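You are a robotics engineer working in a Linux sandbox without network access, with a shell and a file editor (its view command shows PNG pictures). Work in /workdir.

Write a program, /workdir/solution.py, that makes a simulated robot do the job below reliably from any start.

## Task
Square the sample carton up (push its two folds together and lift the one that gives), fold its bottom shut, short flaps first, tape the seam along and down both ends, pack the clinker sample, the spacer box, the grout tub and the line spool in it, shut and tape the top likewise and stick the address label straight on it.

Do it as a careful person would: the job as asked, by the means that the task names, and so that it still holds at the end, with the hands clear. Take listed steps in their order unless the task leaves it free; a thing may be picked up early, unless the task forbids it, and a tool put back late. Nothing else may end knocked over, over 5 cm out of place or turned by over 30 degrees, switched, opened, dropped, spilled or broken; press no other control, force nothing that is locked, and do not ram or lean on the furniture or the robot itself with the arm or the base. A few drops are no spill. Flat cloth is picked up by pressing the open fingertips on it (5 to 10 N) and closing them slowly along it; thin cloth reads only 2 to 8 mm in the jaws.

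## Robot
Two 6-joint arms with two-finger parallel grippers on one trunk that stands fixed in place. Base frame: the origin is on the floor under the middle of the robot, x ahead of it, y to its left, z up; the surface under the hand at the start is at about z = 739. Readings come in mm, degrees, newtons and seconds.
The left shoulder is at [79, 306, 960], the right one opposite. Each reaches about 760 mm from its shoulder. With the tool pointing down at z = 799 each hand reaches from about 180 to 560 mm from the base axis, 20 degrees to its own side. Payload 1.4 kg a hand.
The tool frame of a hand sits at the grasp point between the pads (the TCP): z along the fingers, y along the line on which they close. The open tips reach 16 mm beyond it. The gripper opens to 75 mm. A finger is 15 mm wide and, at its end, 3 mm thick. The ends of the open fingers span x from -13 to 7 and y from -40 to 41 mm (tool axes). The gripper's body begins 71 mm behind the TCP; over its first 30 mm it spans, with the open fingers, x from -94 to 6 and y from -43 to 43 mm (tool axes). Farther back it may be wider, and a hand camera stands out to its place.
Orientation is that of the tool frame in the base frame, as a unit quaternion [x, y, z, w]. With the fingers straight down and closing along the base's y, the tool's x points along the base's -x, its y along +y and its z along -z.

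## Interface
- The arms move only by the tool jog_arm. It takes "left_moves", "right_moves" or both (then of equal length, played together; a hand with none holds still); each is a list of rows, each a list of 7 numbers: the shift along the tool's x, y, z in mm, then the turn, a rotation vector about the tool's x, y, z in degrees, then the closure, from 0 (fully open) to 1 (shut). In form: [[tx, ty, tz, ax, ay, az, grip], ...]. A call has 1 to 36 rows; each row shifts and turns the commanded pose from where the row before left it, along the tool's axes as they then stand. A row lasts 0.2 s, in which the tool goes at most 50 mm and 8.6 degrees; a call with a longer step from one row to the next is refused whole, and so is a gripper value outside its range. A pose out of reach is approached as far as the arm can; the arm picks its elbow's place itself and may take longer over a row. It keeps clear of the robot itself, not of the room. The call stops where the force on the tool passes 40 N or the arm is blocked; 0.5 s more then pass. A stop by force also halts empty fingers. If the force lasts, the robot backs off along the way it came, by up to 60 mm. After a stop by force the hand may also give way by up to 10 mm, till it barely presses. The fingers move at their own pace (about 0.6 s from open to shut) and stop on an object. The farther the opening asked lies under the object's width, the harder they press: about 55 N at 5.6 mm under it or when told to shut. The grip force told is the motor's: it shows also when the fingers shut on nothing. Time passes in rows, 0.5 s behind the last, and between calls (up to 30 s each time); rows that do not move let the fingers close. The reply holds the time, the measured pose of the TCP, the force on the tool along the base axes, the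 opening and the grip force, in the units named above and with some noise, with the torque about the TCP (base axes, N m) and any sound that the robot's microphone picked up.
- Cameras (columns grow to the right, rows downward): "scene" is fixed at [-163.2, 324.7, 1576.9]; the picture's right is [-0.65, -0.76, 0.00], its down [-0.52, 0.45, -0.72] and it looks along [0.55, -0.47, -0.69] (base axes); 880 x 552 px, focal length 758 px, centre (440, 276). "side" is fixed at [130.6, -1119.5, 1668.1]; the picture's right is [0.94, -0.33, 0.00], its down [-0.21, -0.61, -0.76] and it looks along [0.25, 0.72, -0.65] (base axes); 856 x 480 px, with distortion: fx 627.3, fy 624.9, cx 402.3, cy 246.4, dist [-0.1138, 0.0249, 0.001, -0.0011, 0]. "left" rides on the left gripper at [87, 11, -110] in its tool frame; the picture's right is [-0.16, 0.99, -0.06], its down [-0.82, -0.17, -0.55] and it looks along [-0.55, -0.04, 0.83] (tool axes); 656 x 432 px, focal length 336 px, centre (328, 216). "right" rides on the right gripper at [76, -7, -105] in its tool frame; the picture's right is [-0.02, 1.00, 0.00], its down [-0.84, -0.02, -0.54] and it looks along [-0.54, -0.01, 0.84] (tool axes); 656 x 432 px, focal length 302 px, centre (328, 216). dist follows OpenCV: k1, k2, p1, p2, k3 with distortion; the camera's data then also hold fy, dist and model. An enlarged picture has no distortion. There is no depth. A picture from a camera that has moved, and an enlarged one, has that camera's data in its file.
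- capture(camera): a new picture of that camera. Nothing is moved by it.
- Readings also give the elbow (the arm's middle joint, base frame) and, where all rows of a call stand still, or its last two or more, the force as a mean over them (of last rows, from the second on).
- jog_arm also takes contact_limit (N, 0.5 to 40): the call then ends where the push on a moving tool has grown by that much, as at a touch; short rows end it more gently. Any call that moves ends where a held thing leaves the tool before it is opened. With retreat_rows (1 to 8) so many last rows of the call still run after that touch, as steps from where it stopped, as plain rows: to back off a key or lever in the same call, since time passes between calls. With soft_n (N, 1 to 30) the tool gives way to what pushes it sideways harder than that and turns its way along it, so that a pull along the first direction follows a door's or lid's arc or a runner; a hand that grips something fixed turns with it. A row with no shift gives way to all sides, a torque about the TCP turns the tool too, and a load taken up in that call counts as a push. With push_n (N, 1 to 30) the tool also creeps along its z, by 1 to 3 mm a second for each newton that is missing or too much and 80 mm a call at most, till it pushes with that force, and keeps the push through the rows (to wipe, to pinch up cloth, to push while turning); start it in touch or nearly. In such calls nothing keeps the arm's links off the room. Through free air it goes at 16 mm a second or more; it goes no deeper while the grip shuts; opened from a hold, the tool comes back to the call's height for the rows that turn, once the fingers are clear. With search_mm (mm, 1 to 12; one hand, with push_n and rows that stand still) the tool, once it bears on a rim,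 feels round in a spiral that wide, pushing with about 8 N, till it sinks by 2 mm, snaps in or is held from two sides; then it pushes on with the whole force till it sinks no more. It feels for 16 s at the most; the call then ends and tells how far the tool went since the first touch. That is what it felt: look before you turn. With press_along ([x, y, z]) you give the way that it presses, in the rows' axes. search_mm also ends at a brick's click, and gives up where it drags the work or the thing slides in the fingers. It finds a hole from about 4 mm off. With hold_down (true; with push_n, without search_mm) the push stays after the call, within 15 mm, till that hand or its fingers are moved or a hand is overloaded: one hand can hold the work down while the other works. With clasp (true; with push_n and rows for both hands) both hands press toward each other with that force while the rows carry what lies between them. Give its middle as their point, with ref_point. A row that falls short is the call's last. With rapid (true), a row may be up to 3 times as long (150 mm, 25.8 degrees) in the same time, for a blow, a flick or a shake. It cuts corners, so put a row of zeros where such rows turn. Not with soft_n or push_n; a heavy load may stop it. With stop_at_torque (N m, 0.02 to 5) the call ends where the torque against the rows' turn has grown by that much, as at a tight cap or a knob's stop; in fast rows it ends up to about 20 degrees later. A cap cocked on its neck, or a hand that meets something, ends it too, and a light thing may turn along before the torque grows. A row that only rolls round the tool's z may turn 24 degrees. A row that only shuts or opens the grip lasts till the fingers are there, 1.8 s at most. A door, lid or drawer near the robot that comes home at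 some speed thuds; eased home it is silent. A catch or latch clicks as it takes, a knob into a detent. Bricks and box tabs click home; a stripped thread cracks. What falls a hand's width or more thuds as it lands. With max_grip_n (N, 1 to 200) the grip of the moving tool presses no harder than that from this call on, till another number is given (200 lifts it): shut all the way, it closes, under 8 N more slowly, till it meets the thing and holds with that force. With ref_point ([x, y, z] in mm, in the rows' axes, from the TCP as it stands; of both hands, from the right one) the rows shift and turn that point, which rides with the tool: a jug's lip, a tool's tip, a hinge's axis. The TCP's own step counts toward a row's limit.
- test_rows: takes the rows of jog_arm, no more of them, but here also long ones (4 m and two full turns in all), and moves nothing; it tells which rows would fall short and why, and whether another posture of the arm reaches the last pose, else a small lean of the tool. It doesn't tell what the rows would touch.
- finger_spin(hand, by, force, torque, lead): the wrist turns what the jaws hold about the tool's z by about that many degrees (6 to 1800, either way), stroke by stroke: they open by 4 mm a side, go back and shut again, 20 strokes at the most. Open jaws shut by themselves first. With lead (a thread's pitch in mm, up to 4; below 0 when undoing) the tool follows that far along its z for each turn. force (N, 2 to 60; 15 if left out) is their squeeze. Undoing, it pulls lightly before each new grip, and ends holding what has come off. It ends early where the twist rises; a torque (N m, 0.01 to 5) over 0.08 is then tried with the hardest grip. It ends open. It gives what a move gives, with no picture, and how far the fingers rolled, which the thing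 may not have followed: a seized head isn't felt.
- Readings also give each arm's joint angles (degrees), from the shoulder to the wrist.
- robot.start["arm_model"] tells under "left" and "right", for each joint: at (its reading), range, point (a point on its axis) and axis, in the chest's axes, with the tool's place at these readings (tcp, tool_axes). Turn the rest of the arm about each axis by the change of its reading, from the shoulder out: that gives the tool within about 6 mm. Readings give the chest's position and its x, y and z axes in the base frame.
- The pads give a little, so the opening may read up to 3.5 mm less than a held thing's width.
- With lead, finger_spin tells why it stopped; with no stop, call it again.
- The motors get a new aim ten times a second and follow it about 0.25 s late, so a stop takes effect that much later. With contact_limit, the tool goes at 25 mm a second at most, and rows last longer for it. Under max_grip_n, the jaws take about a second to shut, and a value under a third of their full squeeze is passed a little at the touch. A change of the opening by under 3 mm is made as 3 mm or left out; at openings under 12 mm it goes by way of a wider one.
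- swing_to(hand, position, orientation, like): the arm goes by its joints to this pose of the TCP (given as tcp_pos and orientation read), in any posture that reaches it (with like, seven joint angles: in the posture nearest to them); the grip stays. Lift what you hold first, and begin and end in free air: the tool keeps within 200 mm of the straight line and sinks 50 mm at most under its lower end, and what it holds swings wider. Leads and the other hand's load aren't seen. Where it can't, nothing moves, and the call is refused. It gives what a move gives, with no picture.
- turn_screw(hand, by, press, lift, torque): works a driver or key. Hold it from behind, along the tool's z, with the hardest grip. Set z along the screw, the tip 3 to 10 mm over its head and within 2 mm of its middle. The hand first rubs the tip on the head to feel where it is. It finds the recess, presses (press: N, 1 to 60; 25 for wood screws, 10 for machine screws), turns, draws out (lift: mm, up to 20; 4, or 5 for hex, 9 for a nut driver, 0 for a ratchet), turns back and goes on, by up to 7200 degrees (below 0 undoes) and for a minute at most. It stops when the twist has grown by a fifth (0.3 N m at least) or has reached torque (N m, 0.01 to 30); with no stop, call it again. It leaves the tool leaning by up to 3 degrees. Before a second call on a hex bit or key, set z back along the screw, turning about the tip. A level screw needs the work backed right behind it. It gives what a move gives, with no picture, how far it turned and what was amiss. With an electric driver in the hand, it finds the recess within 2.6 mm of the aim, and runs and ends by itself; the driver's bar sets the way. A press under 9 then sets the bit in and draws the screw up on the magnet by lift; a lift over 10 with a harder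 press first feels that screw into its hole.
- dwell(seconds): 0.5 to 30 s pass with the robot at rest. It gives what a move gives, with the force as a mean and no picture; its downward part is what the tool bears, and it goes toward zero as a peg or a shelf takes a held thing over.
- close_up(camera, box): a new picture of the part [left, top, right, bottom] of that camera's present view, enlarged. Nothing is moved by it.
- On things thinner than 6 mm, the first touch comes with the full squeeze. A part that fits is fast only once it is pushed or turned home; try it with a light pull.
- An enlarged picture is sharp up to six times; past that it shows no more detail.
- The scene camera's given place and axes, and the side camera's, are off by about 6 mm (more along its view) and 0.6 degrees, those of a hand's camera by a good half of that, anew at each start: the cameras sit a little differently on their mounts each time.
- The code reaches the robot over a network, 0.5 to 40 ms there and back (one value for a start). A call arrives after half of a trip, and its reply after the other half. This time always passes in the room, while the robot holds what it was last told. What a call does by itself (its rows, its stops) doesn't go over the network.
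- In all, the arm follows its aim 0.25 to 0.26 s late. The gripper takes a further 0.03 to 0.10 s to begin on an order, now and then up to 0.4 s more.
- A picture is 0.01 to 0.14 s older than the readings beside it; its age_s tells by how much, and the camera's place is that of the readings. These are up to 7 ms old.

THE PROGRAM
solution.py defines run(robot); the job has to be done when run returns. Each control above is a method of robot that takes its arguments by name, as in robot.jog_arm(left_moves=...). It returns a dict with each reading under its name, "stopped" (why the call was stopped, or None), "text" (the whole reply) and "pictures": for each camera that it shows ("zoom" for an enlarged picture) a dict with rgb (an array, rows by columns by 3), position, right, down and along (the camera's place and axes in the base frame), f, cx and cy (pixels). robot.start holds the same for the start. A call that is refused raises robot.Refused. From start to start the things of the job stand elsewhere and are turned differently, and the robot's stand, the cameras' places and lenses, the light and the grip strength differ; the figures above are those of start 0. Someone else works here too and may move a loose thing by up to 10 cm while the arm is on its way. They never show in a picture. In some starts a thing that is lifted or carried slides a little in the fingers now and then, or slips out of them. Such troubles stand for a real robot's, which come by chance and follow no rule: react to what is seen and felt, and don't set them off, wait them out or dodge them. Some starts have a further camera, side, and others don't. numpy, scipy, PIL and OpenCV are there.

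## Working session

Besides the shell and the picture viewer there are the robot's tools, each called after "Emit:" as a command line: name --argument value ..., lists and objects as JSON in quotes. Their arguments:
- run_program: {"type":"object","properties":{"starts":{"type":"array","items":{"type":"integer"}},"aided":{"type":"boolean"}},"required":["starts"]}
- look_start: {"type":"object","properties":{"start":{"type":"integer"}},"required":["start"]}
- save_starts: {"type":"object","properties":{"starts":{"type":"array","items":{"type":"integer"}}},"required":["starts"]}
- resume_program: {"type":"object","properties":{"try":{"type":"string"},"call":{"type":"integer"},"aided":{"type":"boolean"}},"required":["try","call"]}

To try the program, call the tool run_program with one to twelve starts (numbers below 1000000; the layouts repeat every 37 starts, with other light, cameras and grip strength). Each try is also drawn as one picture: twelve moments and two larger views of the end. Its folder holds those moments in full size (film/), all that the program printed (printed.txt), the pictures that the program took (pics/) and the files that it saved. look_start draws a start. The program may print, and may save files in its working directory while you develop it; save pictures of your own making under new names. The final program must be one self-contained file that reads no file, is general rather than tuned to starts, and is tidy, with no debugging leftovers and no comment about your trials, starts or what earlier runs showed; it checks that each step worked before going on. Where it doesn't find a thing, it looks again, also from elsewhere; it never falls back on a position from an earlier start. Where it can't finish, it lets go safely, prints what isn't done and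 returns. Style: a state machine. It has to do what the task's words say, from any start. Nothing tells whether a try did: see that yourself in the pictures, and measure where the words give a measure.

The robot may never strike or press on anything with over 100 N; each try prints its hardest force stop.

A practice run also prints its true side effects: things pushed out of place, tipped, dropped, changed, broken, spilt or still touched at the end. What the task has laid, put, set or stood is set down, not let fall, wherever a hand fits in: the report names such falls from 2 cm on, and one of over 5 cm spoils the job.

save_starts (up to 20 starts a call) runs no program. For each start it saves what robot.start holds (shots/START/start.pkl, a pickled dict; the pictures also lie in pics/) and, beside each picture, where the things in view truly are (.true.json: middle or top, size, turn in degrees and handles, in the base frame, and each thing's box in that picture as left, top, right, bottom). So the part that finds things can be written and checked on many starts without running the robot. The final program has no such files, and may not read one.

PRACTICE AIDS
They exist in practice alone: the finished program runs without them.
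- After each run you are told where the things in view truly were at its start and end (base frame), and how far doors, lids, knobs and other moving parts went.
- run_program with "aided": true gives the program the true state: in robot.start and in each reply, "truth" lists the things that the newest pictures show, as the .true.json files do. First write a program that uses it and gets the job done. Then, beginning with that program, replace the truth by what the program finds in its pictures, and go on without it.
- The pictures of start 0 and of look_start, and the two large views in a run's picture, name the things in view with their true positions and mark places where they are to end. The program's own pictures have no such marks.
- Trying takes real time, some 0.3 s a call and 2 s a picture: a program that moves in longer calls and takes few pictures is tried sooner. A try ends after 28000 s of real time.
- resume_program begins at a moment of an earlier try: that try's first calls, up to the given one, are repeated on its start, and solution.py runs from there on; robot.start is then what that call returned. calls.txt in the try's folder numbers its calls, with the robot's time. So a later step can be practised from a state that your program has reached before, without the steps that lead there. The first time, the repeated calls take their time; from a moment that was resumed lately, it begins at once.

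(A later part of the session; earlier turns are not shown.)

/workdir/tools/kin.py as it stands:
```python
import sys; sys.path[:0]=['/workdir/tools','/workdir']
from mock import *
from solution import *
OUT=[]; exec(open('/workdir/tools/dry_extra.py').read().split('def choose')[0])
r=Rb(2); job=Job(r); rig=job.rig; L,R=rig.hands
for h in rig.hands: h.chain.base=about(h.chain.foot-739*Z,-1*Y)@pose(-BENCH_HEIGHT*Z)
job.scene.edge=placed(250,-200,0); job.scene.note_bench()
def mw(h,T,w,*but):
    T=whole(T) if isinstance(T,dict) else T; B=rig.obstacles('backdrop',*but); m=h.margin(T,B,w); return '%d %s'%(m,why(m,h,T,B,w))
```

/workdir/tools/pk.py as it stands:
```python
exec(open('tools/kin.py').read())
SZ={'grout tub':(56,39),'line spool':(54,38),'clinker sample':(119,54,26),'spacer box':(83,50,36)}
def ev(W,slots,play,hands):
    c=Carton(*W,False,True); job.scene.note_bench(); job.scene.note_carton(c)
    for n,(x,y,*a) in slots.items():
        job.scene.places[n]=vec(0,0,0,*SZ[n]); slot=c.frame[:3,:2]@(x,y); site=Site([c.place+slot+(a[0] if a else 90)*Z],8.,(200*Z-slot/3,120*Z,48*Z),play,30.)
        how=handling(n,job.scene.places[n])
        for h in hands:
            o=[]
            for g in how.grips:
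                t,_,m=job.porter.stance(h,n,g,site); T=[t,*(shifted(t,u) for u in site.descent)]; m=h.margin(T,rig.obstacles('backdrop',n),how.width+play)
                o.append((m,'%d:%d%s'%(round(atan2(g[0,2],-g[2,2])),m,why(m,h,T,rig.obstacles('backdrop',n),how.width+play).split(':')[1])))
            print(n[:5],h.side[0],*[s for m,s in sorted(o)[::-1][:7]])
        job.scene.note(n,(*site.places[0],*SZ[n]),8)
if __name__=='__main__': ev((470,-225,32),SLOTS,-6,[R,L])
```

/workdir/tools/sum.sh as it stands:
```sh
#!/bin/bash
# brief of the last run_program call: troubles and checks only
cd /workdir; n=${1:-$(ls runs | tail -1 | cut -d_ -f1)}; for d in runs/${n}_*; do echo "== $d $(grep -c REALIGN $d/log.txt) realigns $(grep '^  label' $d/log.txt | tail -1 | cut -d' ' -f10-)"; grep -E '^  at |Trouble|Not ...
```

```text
truly, at the start (base frame, mm): sample carton middle [454.0, -313.0, 735.0], turned -79.0 degrees; clinker sample middle [434.0, -62.0, 746.0], turned 95.0 degrees; sample carton inside top [411.0, -322.0, 817.0], turned -79.0 degrees; spacer box middle [451.0, 94.0, 749.0], turned -131.0 degrees; grout tub middle [503.0, 15.0, 753.0], turned 108.0 degrees; line spool middle [567.0, -98.0, 751.0], turned 74.0 degrees; address label middle [673.0, -84.0, 808.0], turned -86.0 degrees; sample carton left bottom flap middle [363.0, -301.0, 742.0], turned to 0.0 degrees (shut 90.0, open 0.0); sample carton front bottom flap middle [365.0, -331.0, 735.0], turned to 0.0 degrees (shut 90.0, open 0.0); sample carton left wall middle [449.0, -283.0, 742.0], turned to 2.0 degrees (shut 90.0, open 0.0); sample carton left top flap middle [534.0, -266.0, 742.0], turned to 0.0 degrees (shut 90.0, open 0.0); sample carton front top flap middle [544.0, -295.0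, 735.0], turned to 0.0 degrees (shut 90.0, open 0.0); sample carton back bottom flap middle [396.0, -488.0, 744.0], turned to 0.0 degrees (shut 90.0, open 0.0); sample carton back wall middle [486.0, -470.0, 744.0], turned to 178.0 degrees (shut 90.0, open 0.0); sample carton back top flap middle [575.0, -452.0, 744.0], turned to 0.0 degrees (shut 90.0, open 0.0)
truly, at the end (base frame, mm): sample carton middle [545.0, -155.0, 786.0], turned -54.0 degrees; clinker sample middle [449.0, -202.0, 754.0], turned -57.0 degrees; sample carton inside top [479.0, -204.0, 741.0], turned -54.0 degrees; spacer box middle [515.0, -184.0, 755.0], turned 126.0 degrees; grout tub middle [511.0, -268.0, 760.0], turned 36.0 degrees; line spool middle [466.0, -119.0, 758.0], turned 172.0 degrees; address label middle [450.0, -222.0, 838.0], turned -143.0 degrees; sample carton back wall middle [411.0, -250.0, 786.0], turned to 89.1 degrees (shut 90.0, open 0.0); sample carton back top flap middle [444.0, -226.0, 836.0], turned to 90.2 degrees (shut 90.0, open 0.0); sample carton right top flap middle [521.0, -260.0, 832.0], turned to 89.9 degrees (shut 90.0, open 0.0); sample carton back bottom flap middle [444.0, -226.0, 735.0], turned to 90.0 degrees (shut 90.0, open 0.0); sample carton right wall middle [544.0, -293.0, 786.0], turned to 90.9 degrees (shut 90.0, open 0.0); sample carton left top flap middle [435.0, -146.0, 832.0], turned to 89.9 degrees (shut 90.0, open 0.0)
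truly, parts that move: sample carton left bottom flap turns from 90 (shut) to 0 (open) degrees: 0 at the start, 0 to 129.2 on the way, 89.7 at the end; sample carton front bottom flap turns from 90 (shut) to 0 (open) degrees: 0 at the start, -21.5 to 90.3 on the way, 90 at the end; sample carton left wall turns from 90 (shut) to 0 (open) degrees: 2 at the start, 2 to 135 on the way, 90.9 at the end; sample carton left top flap turns from 90 (shut) to 0 (open) degrees: 0 at the start, -1.1 to 125 on the way, 89.9 at the end; sample carton front top flap turns from 90 (shut) to 0 (open) degrees: 0 at the start, -20.4 to 90.3 on the way, 90.2 at the end; sample carton back bottom flap turns from 90 (shut) to 0 (open) degrees: 0 at the start, -20.6 to 90.3 on the way, 90 at the end; sample carton back wall turns from 90 (shut) to 0 (open) degrees: 178 at the start, 45 to 178 on the way, 89.1 at the end; sample carton back top flap turns from 90 (shut) to 0 (open) degrees: 0 at the start, -21.1 to 90.3 on the way, 90.2 at the end

start 255: the program ran to its end; ended at 2003 s after 1739 calls; force stops 0; side effects: none; picture: runs/099_start255/film.png
truly, at the start (base frame, mm): clinker sample middle [293.0, -31.0, 754.0], turned -95.0 degrees; sample carton inside top [340.0, -270.0, 824.0], turned -85.0 degrees; spacer box middle [371.0, -79.0, 758.0], turned -123.0 degrees; grout tub middle [390.0, 83.0, 759.0], turned -136.0 degrees; line spool middle [314.0, 75.0, 760.0], turned -179.0 degrees; address label middle [530.0, -57.0, 816.0], turned -80.0 degrees; sample carton back bottom flap middle [307.0, -434.0, 752.0], turned to 0.0 degrees (shut 90.0, open 0.0); sample carton back wall middle [398.0, -425.0, 752.0], turned to 178.0 degrees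 (shut 90.0, open 0.0); sample carton right bottom flap middle [314.0, -463.0, 745.0], turned to -0.0 degrees (shut 90.0, open 0.0); sample carton right wall middle [401.0, -456.0, 745.0], turned to 2.0 degrees (shut 90.0, open 0.0); sample carton front bottom flap middle [293.0, -274.0, 743.0], turned to 0.0 degrees (shut 90.0, open 0.0); sample carton back top flap middle [489.0, -417.0, 752.0], turned to 0.0 degrees (shut 90.0, open 0.0); sample carton left bottom flap middle [294.0, -244.0, 749.0], turned to 0.0 degrees (shut 90.0, open 0.0); sample carton left wall middle [381.0, -236.0, 749.0], turned to 2.0 degrees (shut 90.0, open 0.0); sample carton right top flap middle [488.0, -448.0, 745.0], turned to -0.0 degrees (shut 90.0, open 0.0); sample carton front top flap middle [475.0, -258.0, 743.0], turned to 0.0 degrees (shut 90.0, open 0.0)
truly, at the end (base frame, mm): sample carton middle [510.0, -214.0, 793.0], turned -59.0 degrees; clinker sample middle [402.0, -247.0, 761.0], turned -62.0 degrees; sample carton inside top [440.0, -256.0, 749.0], turned -59.0 degrees; spacer box middle [474.0, -241.0, 765.0], turned 119.0 degrees; grout tub middle [465.0, -322.0, 766.0], turned 165.0 degrees; address label middle [402.0, -275.0, 846.0], turned -150.0 degrees; sample carton back wall middle [367.0, -294.0, 793.0], turned to 88.7 degrees (shut 90.0, open 0.0); red tape gun middle [398.0, -613.0, 770.0], turned -21.0 degrees; sample carton back top flap middle [402.0, -273.0, 844.0], turned to 90.2 degrees (shut 90.0, open 0.0); sample carton right top flap middle [476.0, -315.0, 840.0], turned to 89.9 degrees (shut 90.0, open 0.0); sample carton back bottom flap middle [402.0, -273.0, 743.0], turned to 90.0 degrees (shut 90.0, open 0.0); sample carton right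 wall middle [496.0, -350.0, 793.0], turned to 91.3 degrees (shut 90.0, open 0.0); sample carton left top flap middle [402.0, -193.0, 840.0], turned to 89.9 degrees (shut 90.0, open 0.0); sample carton front top flap middle [475.0, -235.0, 844.0], turned to 90.2 degrees (shut 90.0, open 0.0); crayon pack middle [509.0, 177.0, 752.0], turned -12.0 degrees; sample carton left wall middle [382.0, -158.0, 793.0], turned to 91.3 degrees (shut 90.0, open 0.0)
truly, parts that move: sample carton back bottom flap turns from 90 (shut) to 0 (open) degrees: 0 at the start, -20.3 to 90.3 on the way, 90 at the end; sample carton back wall turns from 90 (shut) to 0 (open) degrees: 178 at the start, 45 to 178 on the way, 88.7 at the end; sample carton right bottom flap turns from 90 (shut) to 0 (open) degrees: -0 at the start, -2.4 to 126.1 on the way, 89.7 at the end; sample carton right wall turns from 90 (shut) to 0 (open) degrees: 2 at the start, 2 to 135 on the way, 91.3 at the end; sample carton front bottom flap turns from 90 (shut) to 0 (open) degrees: 0 at the start, -21.4 to 90.3 on the way, 90 at the end; sample carton back top flap turns from 90 (shut) to 0 (open) degrees: 0 at the start, -21.2 to 90.3 on the way, 90.2 at the end; sample carton left bottom flap turns from 90 (shut) to 0 (open) degrees: 0 at the start, 0 to 127 on the way, 89.7 at the end; sample carton left wall turns from 90 (shut) to 0 (open) degrees: 2 at the start, 2 to 135 on the way, 91.3 at the end

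start 259: the program ran to its end; ended at 1602 s after 1348 calls; force stops 0; side effects: none; picture: runs/099_start259/film.png
truly, at the start (base frame, mm): clinker sample middle [297.0, 3.0, 752.0], turned -118.0 degrees; sample carton inside top [330.0, -283.0, 823.0], turned -67.0 degrees; spacer box middle [438.0, -25.0, 756.0], turned 131.0 degrees; grout tub middle [436.0, 98.0, 757.0], turned 67.0 degrees; line spool middle [345.0, 128.0, 758.0], turned 23.0 degrees; address label middle [547.0, 17.0, 815.0], turned -89.0 degrees; sample carton left wall middle [359.0, -238.0, 748.0], turned to 2.0 degrees (shut 90.0, open 0.0); sample carton left bottom flap middle [279.0, -272.0, 748.0], turned to 0.0 degrees (shut 90.0, open 0.0); sample carton front bottom flap middle [287.0, -301.0, 741.0], turned to 0.0 degrees (shut 90.0, open 0.0); sample carton left top flap middle [440.0, -205.0, 748.0], turned to 0.0 degrees (shut 90.0, open 0.0); sample carton front top flap middle [455.0, -231.0, 741.0], turned to 0.0 degrees (shut 90.0, open 0.0); sample carton back wall middle [432.0, -414.0, 751.0], turned to 178.0 degrees (shut 90.0, open 0.0); sample carton back bottom flap middle [348.0, -449.0, 751.0], turned to 0.0 degrees (shut 90.0, open 0.0); sample carton back top flap middle [517.0, -378.0, 751.0], turned to 0.0 degrees (shut 90.0, open 0.0); sample carton right bottom flap middle [363.0, -475.0, 744.0], turned to -0.0 degrees (shut 90.0, open 0.0); crayon pack middle [484.0, 227.0, 750.0], turned -27.0 degrees
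truly, at the end (base frame, mm): sample carton middle [545.0, -187.0, 792.0], turned -57.0 degrees; clinker sample middle [440.0, -224.0, 759.0], turned -58.0 degrees; sample carton inside top [476.0, -231.0, 747.0], turned -57.0 degrees; spacer box middle [511.0, -214.0, 761.0], turned 122.0 degrees; grout tub middle [502.0, -298.0, 764.0], turned 10.0 degrees; line spool middle [469.0, -145.0, 765.0], turned 115.0 degrees; address label middle [441.0, -253.0, 845.0], turned -147.0 degrees; crayon pack middle [484.0, 227.0, 750.0], turned -27.0 degrees; sample carton back wall middle [406.0, -273.0, 792.0], turned to 89.0 degrees (shut 90.0, open 0.0); sample carton back top flap middle [440.0, -251.0, 842.0], turned to 90.2 degrees (shut 90.0, open 0.0); red tape gun middle [505.0, -612.0, 768.0], turned 54.0 degrees; sample carton right top flap middle [514.0, -289.0, 839.0], turned to 89.9 degrees (shut 90.0, open 0.0); sample carton back bottom flap middle [440.0, -251.0, 741.0], turned to 90.0 degrees (shut 90.0, open 0.0); sample carton right wall middle [536.0, -324.0, 792.0], turned to 91.0 degrees (shut 90.0, open 0.0); sample carton left top flap middle [436.0, -170.0, 839.0], turned to 89.9 degrees (shut 90.0, open 0.0); sample carton right bottom flap middle [514.0, -289.0, 745.0], turned to 89.7 degrees (shut 90.0, open 0.0)
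truly, parts that move: sample carton left wall turns from 90 (shut) to 0 (open) degrees: 2 at the start, 2 to 135 on the way, 91 at the end; sample carton left bottom flap turns from 90 (shut) to 0 (open) degrees: 0 at the start, -0.1 to 127.1 on the way, 89.7 at the end; sample carton front bottom flap turns from 90 (shut) to 0 (open) degrees: 0 at the start, -21.1 to 90.3 on the way, 90 at the end; sample carton left top flap turns from 90 (shut) to 0 (open) degrees: 0 at the start, -2 to 122.2 on the way, 89.9 at the end; sample carton front top flap turns from 90 (shut) to 0 (open) degrees: 0 at the start, -20.2 to 90.3 on the way, 90.2 at the end; sample carton back wall turns from 90 (shut) to 0 (open) degrees: 178 at the start, 45 to 178 on the way, 89 at the end; sample carton back bottom flap turns from 90 (shut) to 0 (open) degrees: 0 at the start, -20.2 to 90.3 on the way, 90 at the end; sample carton back top flap turns from 90 (shut) to 0 (open) degrees: 0 at the start, -21 to 90.3 on the way, 90.2 at the end
```

```bash
cd /workdir; tools/sum.sh 099 | cut -c1-400; tail -50 runs/099_start246/log.txt | cut -c1-220
```

```text
== runs/099_start235 3 realigns q0.49 true None
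1   at pack>park! pack the clinker sample: there is no room to set the clinker sample aside
== runs/099_start242 5 realigns q0.54 true None
2   at pack>park! pack the clinker sample: there is no room to set the clinker sample aside
== runs/099_start244 4 realigns q0.54 true None
== runs/099_start246 2 realigns 
1   at tape>travel>jog! shut and tape the bottom: stopped in row 34 (right hand): the held thing left the tool; the commanded pose is now the measured o
6   at ready_gun>shift_gun>bring>approach! shut and tape the bottom: no hand can get at the tape gun
1 Not done: shut and tape the bottom; pack the grout tub; pack the line spool; pack the clinker sample; pack the spacer box; shut an
== runs/099_start248 5 realigns q0.56 true None
1   at tape>take>jog! shut and tape the bottom: stopped in row 6 (right hand): the held thing left the tool; the commanded pose is now the measured on
== runs/099_start253 2 realigns q0.49 true None
== runs/099_start254 2 realigns q0.41 true None
== runs/099_start255 4 realigns q0.58 true None
1   at survey>locate! find the things: the line spool is not to be seen
1   at realign>tow>leave! shut and tape the bottom: the left hand is caught
== runs/099_start256 1 realigns q0.58 true None
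== runs/099_start257 4 realigns q0.46 true None
1   at pack>bring>take! pack the grout tub: the right hand did not get the grout tub
== runs/099_start258 2 realigns q0.59 true None
1    >> # 1044 the right forearm leant on something, up to 4 N 
== runs/099_start259 1 realigns q0.63 true None
  496 track (484 -201 35) W87 (-1 72 -6 -10) q0.52 | true 
496 READY_GUN
496 FOLD_SHORT
  532 track (488 -197 35) W88 (72 71 -6 -10) q0.54 | true 
532 READY_GUN
532 FOLD_SHORT
532 FOLD_LONG
581 HOLD_SHUT
  585 track (482 -195 33) W93 (90 90 90 90) q0.50 | true 
  606 track (483 -195 33) W93 (90 90 91 93) q0.49 | true 
606 TAPE
  614 find tape gun (502 -633 21) q0.61 err (0 0 0)
  miss tape gun right (0 0) q0.70
  down 0 (-1 0 1) open 24
  at tape>travel>jog
Trouble in trying to shut and tape the bottom: stopped in row 34 (right hand): the held thing left the tool; the commanded pose is now the measured one
625 RECOVER
  632 find tape gun (751 -480 78) q0.69 err (0 0 0)
  644 track (485 -197 34) W92 (90 92 93 92) q0.42 | true 
644 READY_GUN
  at ready_gun>shift_gun>bring>approach
Trouble in trying to shut and tape the bottom: no hand can get at the tape gun
647 RECOVER
  663 track (485 -197 34) W93 (89 91 52 53) q0.52 | true 
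663 READY_GUN
  at ready_gun>shift_gun>bring>approach
Trouble in trying to shut and tape the bottom: no hand can get at the tape gun
666 RECOVER
  682 track (484 -198 34) W93 (89 91 52 53) q0.53 | true 
682 READY_GUN
  at ready_gun>shift_gun>bring>approach
Trouble in trying to shut and tape the bottom: no hand can get at the tape gun
685 RECOVER
  701 track (484 -198 34) W92 (90 91 52 53) q0.53 | true 
701 READY_GUN
  at ready_gun>shift_gun>bring>approach
Trouble in trying to shut and tape the bottom: no hand can get at the tape gun
704 RECOVER
  720 track (485 -198 34) W93 (89 90 52 53) q0.52 | true 
720 READY_GUN
  at ready_gun>shift_gun>bring>approach
Trouble in trying to shut and tape the bottom: no hand can get at the tape gun
723 RECOVER
  739 track (485 -197 34) W92 (90 91 53 53) q0.52 | true 
739 READY_GUN
  at ready_gun>shift_gun>bring>approach
Trouble in trying to shut and tape the bottom: no hand can get at the tape gun
742 RECOVER
  758 track (484 -198 34) W92 (89 91 52 53) q0.51 | true 
Not done: shut and tape the bottom; pack the grout tub; pack the line spool; pack the clinker sample; pack the spacer box; shut and tape the top; stick the label on; put the tape gun back
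```

```bash
cd /workdir && cat tools/tr.sh; sed -n '/^6[12][0-9] /p' runs/099_start246/trace.txt | cut -c1-220; grep -nE '^ *62[0-6]' runs/099_start246/calls.txt | cut -c1-500; ls runs/099_start246/film runs/099_start246/pics | grep -E '^(6[23]|[a-z0-9_]*\.)' | tr '\n' ' ' | cut -c1-1500
```

```text
#!/bin/bash
# tr.sh start from to [j]: trace lines of the last run of a start
cd /workdir; d=$(ls -d runs/*_start$1 | tail -1); awk -v a=$2 -v b=$3 '$1>=a && $1<=b' $d/trace.txt | (if [ -z "$4" ]; then cut -d'|' -f1; else cat; fi) | sed 's/ -0\b/ 0/g; s/w0\.0//g; s/ F [0? ]\{7\} / /; s/\(w[0-9][0-9]\)\.[0-9]/\1/g'
616 <genexpr><take R(-313 -387 -75)e(0 1 -1)f(1 0 0)w44.6   | (-54 67 39 72 80 106)(-54 67 40 72 80 106)
618 <genexpr><take R(-314 -388 -117)e(-1 0 1)f(0 0 1)w44.6   | (-54 69 45 64 80 106)(-54 69 45 64 80 105)
620 <genexpr><grip R(-314 -388 -118)e(-1 0 0)f(0 2 1)w21.7   | (-54 69 45 64 80 106)(-54 69 45 64 80 105)
622 <genexpr><take R(-313 -389 -47)e(0 -1 1)f(0 0 -5)w21.7   | (-54 67 33 78 80 106)(-54 65 32 77 76 106)
624 <genexpr><travel R(-50 -350 188)e(-12 -7 29)f(0 0 0)w0.0  thud | (-35 47 47 27 39 39)(-33 47 47 24 35 32)
626 <genexpr><back_off R(-47 -344 218)e(3 6 29)f(-1 4 -2)w0.0   | (-35 46 46 24 37 41)(-35 45 46 25 36 41)
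628 <genexpr><back_off L(7 19 236)e(2 -18 156)f(1 -2 0)w48.7   | (47 27 72 4 85 -5)(48 42 63 27 86 -5)
620:620 759.3 s jog_arm
621:621 759.3 s test_rows
622:622 761.6 s jog_arm
623:623 762.5 s test_rows
624:624 770.4 s jog_arm
625:625 770.4 s test_rows
626:626 771.9 s jog_arm
00_0s.png 01_25s.png 02_64s.png 03_97s.png 04_142s.png 05_201s.png 06_295s.png 07_376s.png 08_526s.png 09_653s.png 10_850s.png 11_936s.png 000_left.json 000_left.png 000_right.json 000_right.png 000_scene.json 000_scene.png 000_side.json 000_side.png 011_left.json 011_left.png 018_left.json 018_left.png 025_left.json 025_left.png 032_left.json 032_left.png 039_left.json 039_left.png 046_left.json 046_left.png 053_left.json 053_left.png 062_left.json 062_left.png 069_left.json 069_left.png 076_left.json 076_left.png 085_right.json 085_right.png 094_right.json 094_right.png 101_right.json 101_right.png 108_right.json 108_right.png 115_right.json 115_right.png 122_right.json 122_right.png 129_right.json 129_right.png 136_right.json 136_right.png 142_right.json 142_right.png 149_right.json 149_right.png 150_zoom.json 150_zoom.png 151_zoom.json 151_zoom.png 152_zoom.json 152_zoom.png 153_zoom.json 153_zoom.png 154_zoom.json 154_zoom.png 155_zoom.json 155_zoom.png 156_left.json 156_left.png 158_right.json 158_right.png 159_zoom.json 159_zoom.png 160_zoom.json 160_zoom.png 168_right.json 168_right.png 169_zoom.json 169_zoom.png 170_zoom.json 170_zoom.png 171_right.json 171_right.png 199_right.json 199_right.png 200_zoom.json 200_zoom.png 201_zoom.json 201_zoom.png 217_left.json 217_left.png 218_right.json 218_right.png 219_zoom.json 219_zoom.png 220_zoom.json 220_zoom.png 237_right.json 237_right.png 238_zoom.json 238_zoom.png 239_zoom.json 239_zoom.png 247_left.json 247_left.png 24
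```

View /workdir/runs/099_start246/film.png

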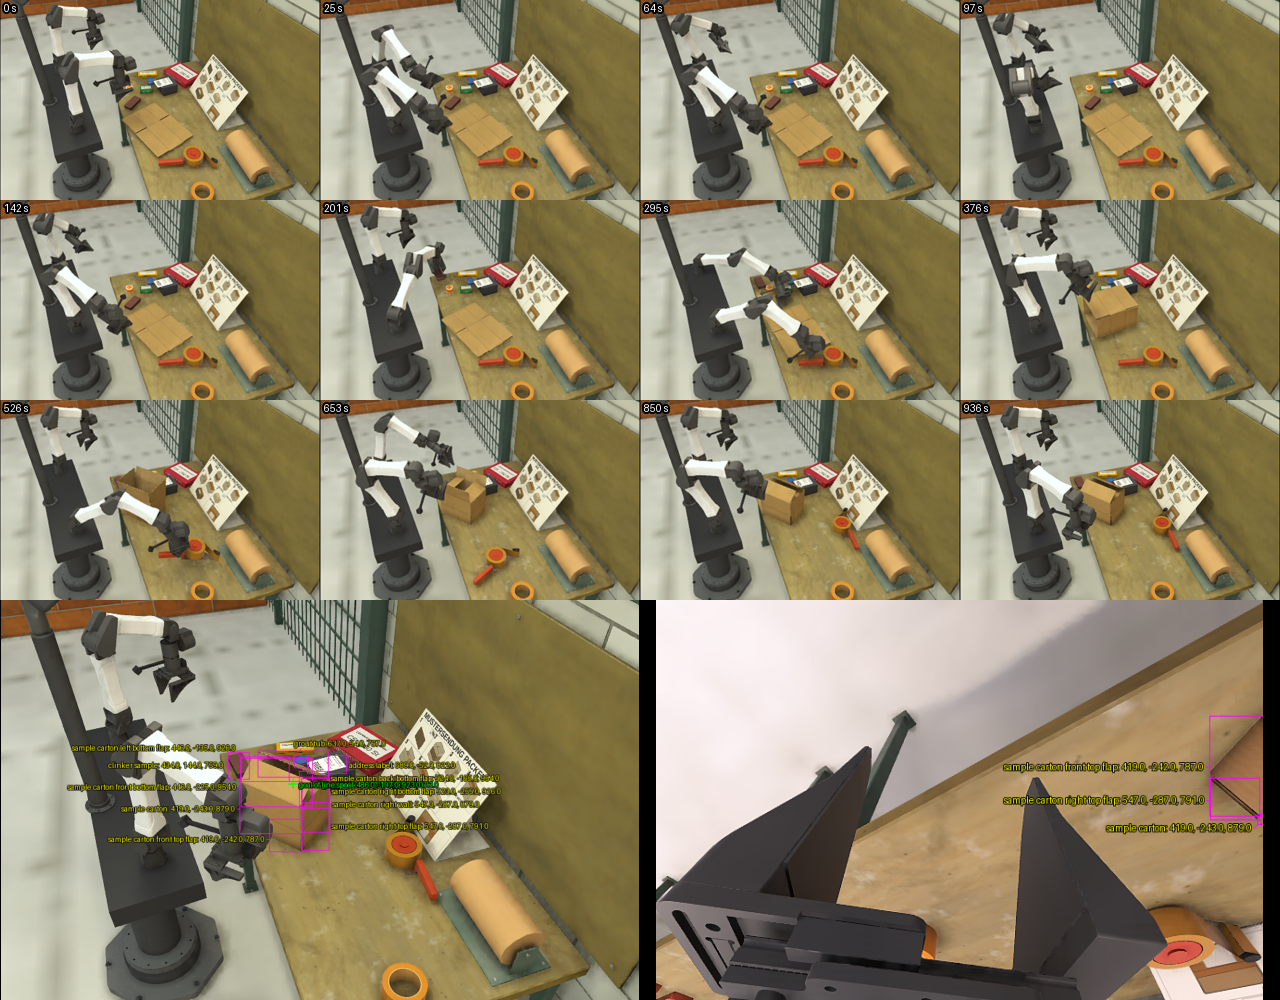

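```bash
cd /workdir; cat tmp/pk.py
```

```text
# state at the last saved track of a run -> dry run from a given step: pk.py RUNDIR step
import sys; sys.path[:0]=['/workdir/tools','/workdir']
a=sys.argv[1:]; sys.argv=sys.argv[:1]
import dry, glob; from dry import S,Rb,LAY,OUT
st=int(a[0].split('start')[1]); dry.K=st%37
D=S.load(sorted(glob.glob(a[0]+'/p*.pkl'))[-1]); T=D['things']
job=S.JOB=S.Job(Rb(st%37)); f=T['bench'][0].frame@S.pose((-400,0,0)); LAY[dry.K]['edge']=(*f[:2,3],S.heading(f[:3,0])); job.scene.survey()
for n,B in T.items():
    f=B[0].frame
    if n in S.KINDS and n!=S.CARTON: job.scene.note(n,S.vec(*f[:2,3],S.heading(f[:3,0]),*[0]*(n==S.GUN),*({5:2*B[0].half[1:],6:2*B[0].half}.get(len(LAY[dry.K][n]),()))))
job.scene.note_carton(D['carton']); job.work_place=min(S.WORK_PLACES,key=lambda w:S.norm(D['carton'].place-w)); job.gun_home=LAY[dry.K][S.GUN]; job.flaps_apart=True
job.to_do=list(S.STEPS[int(a[1]):]); job.survey=job.decide
for x in a[2:]: exec(x)
try: job.run()
except (S.Trouble,S.Halt) as e: print('FAIL',e)
print(*OUT)
```

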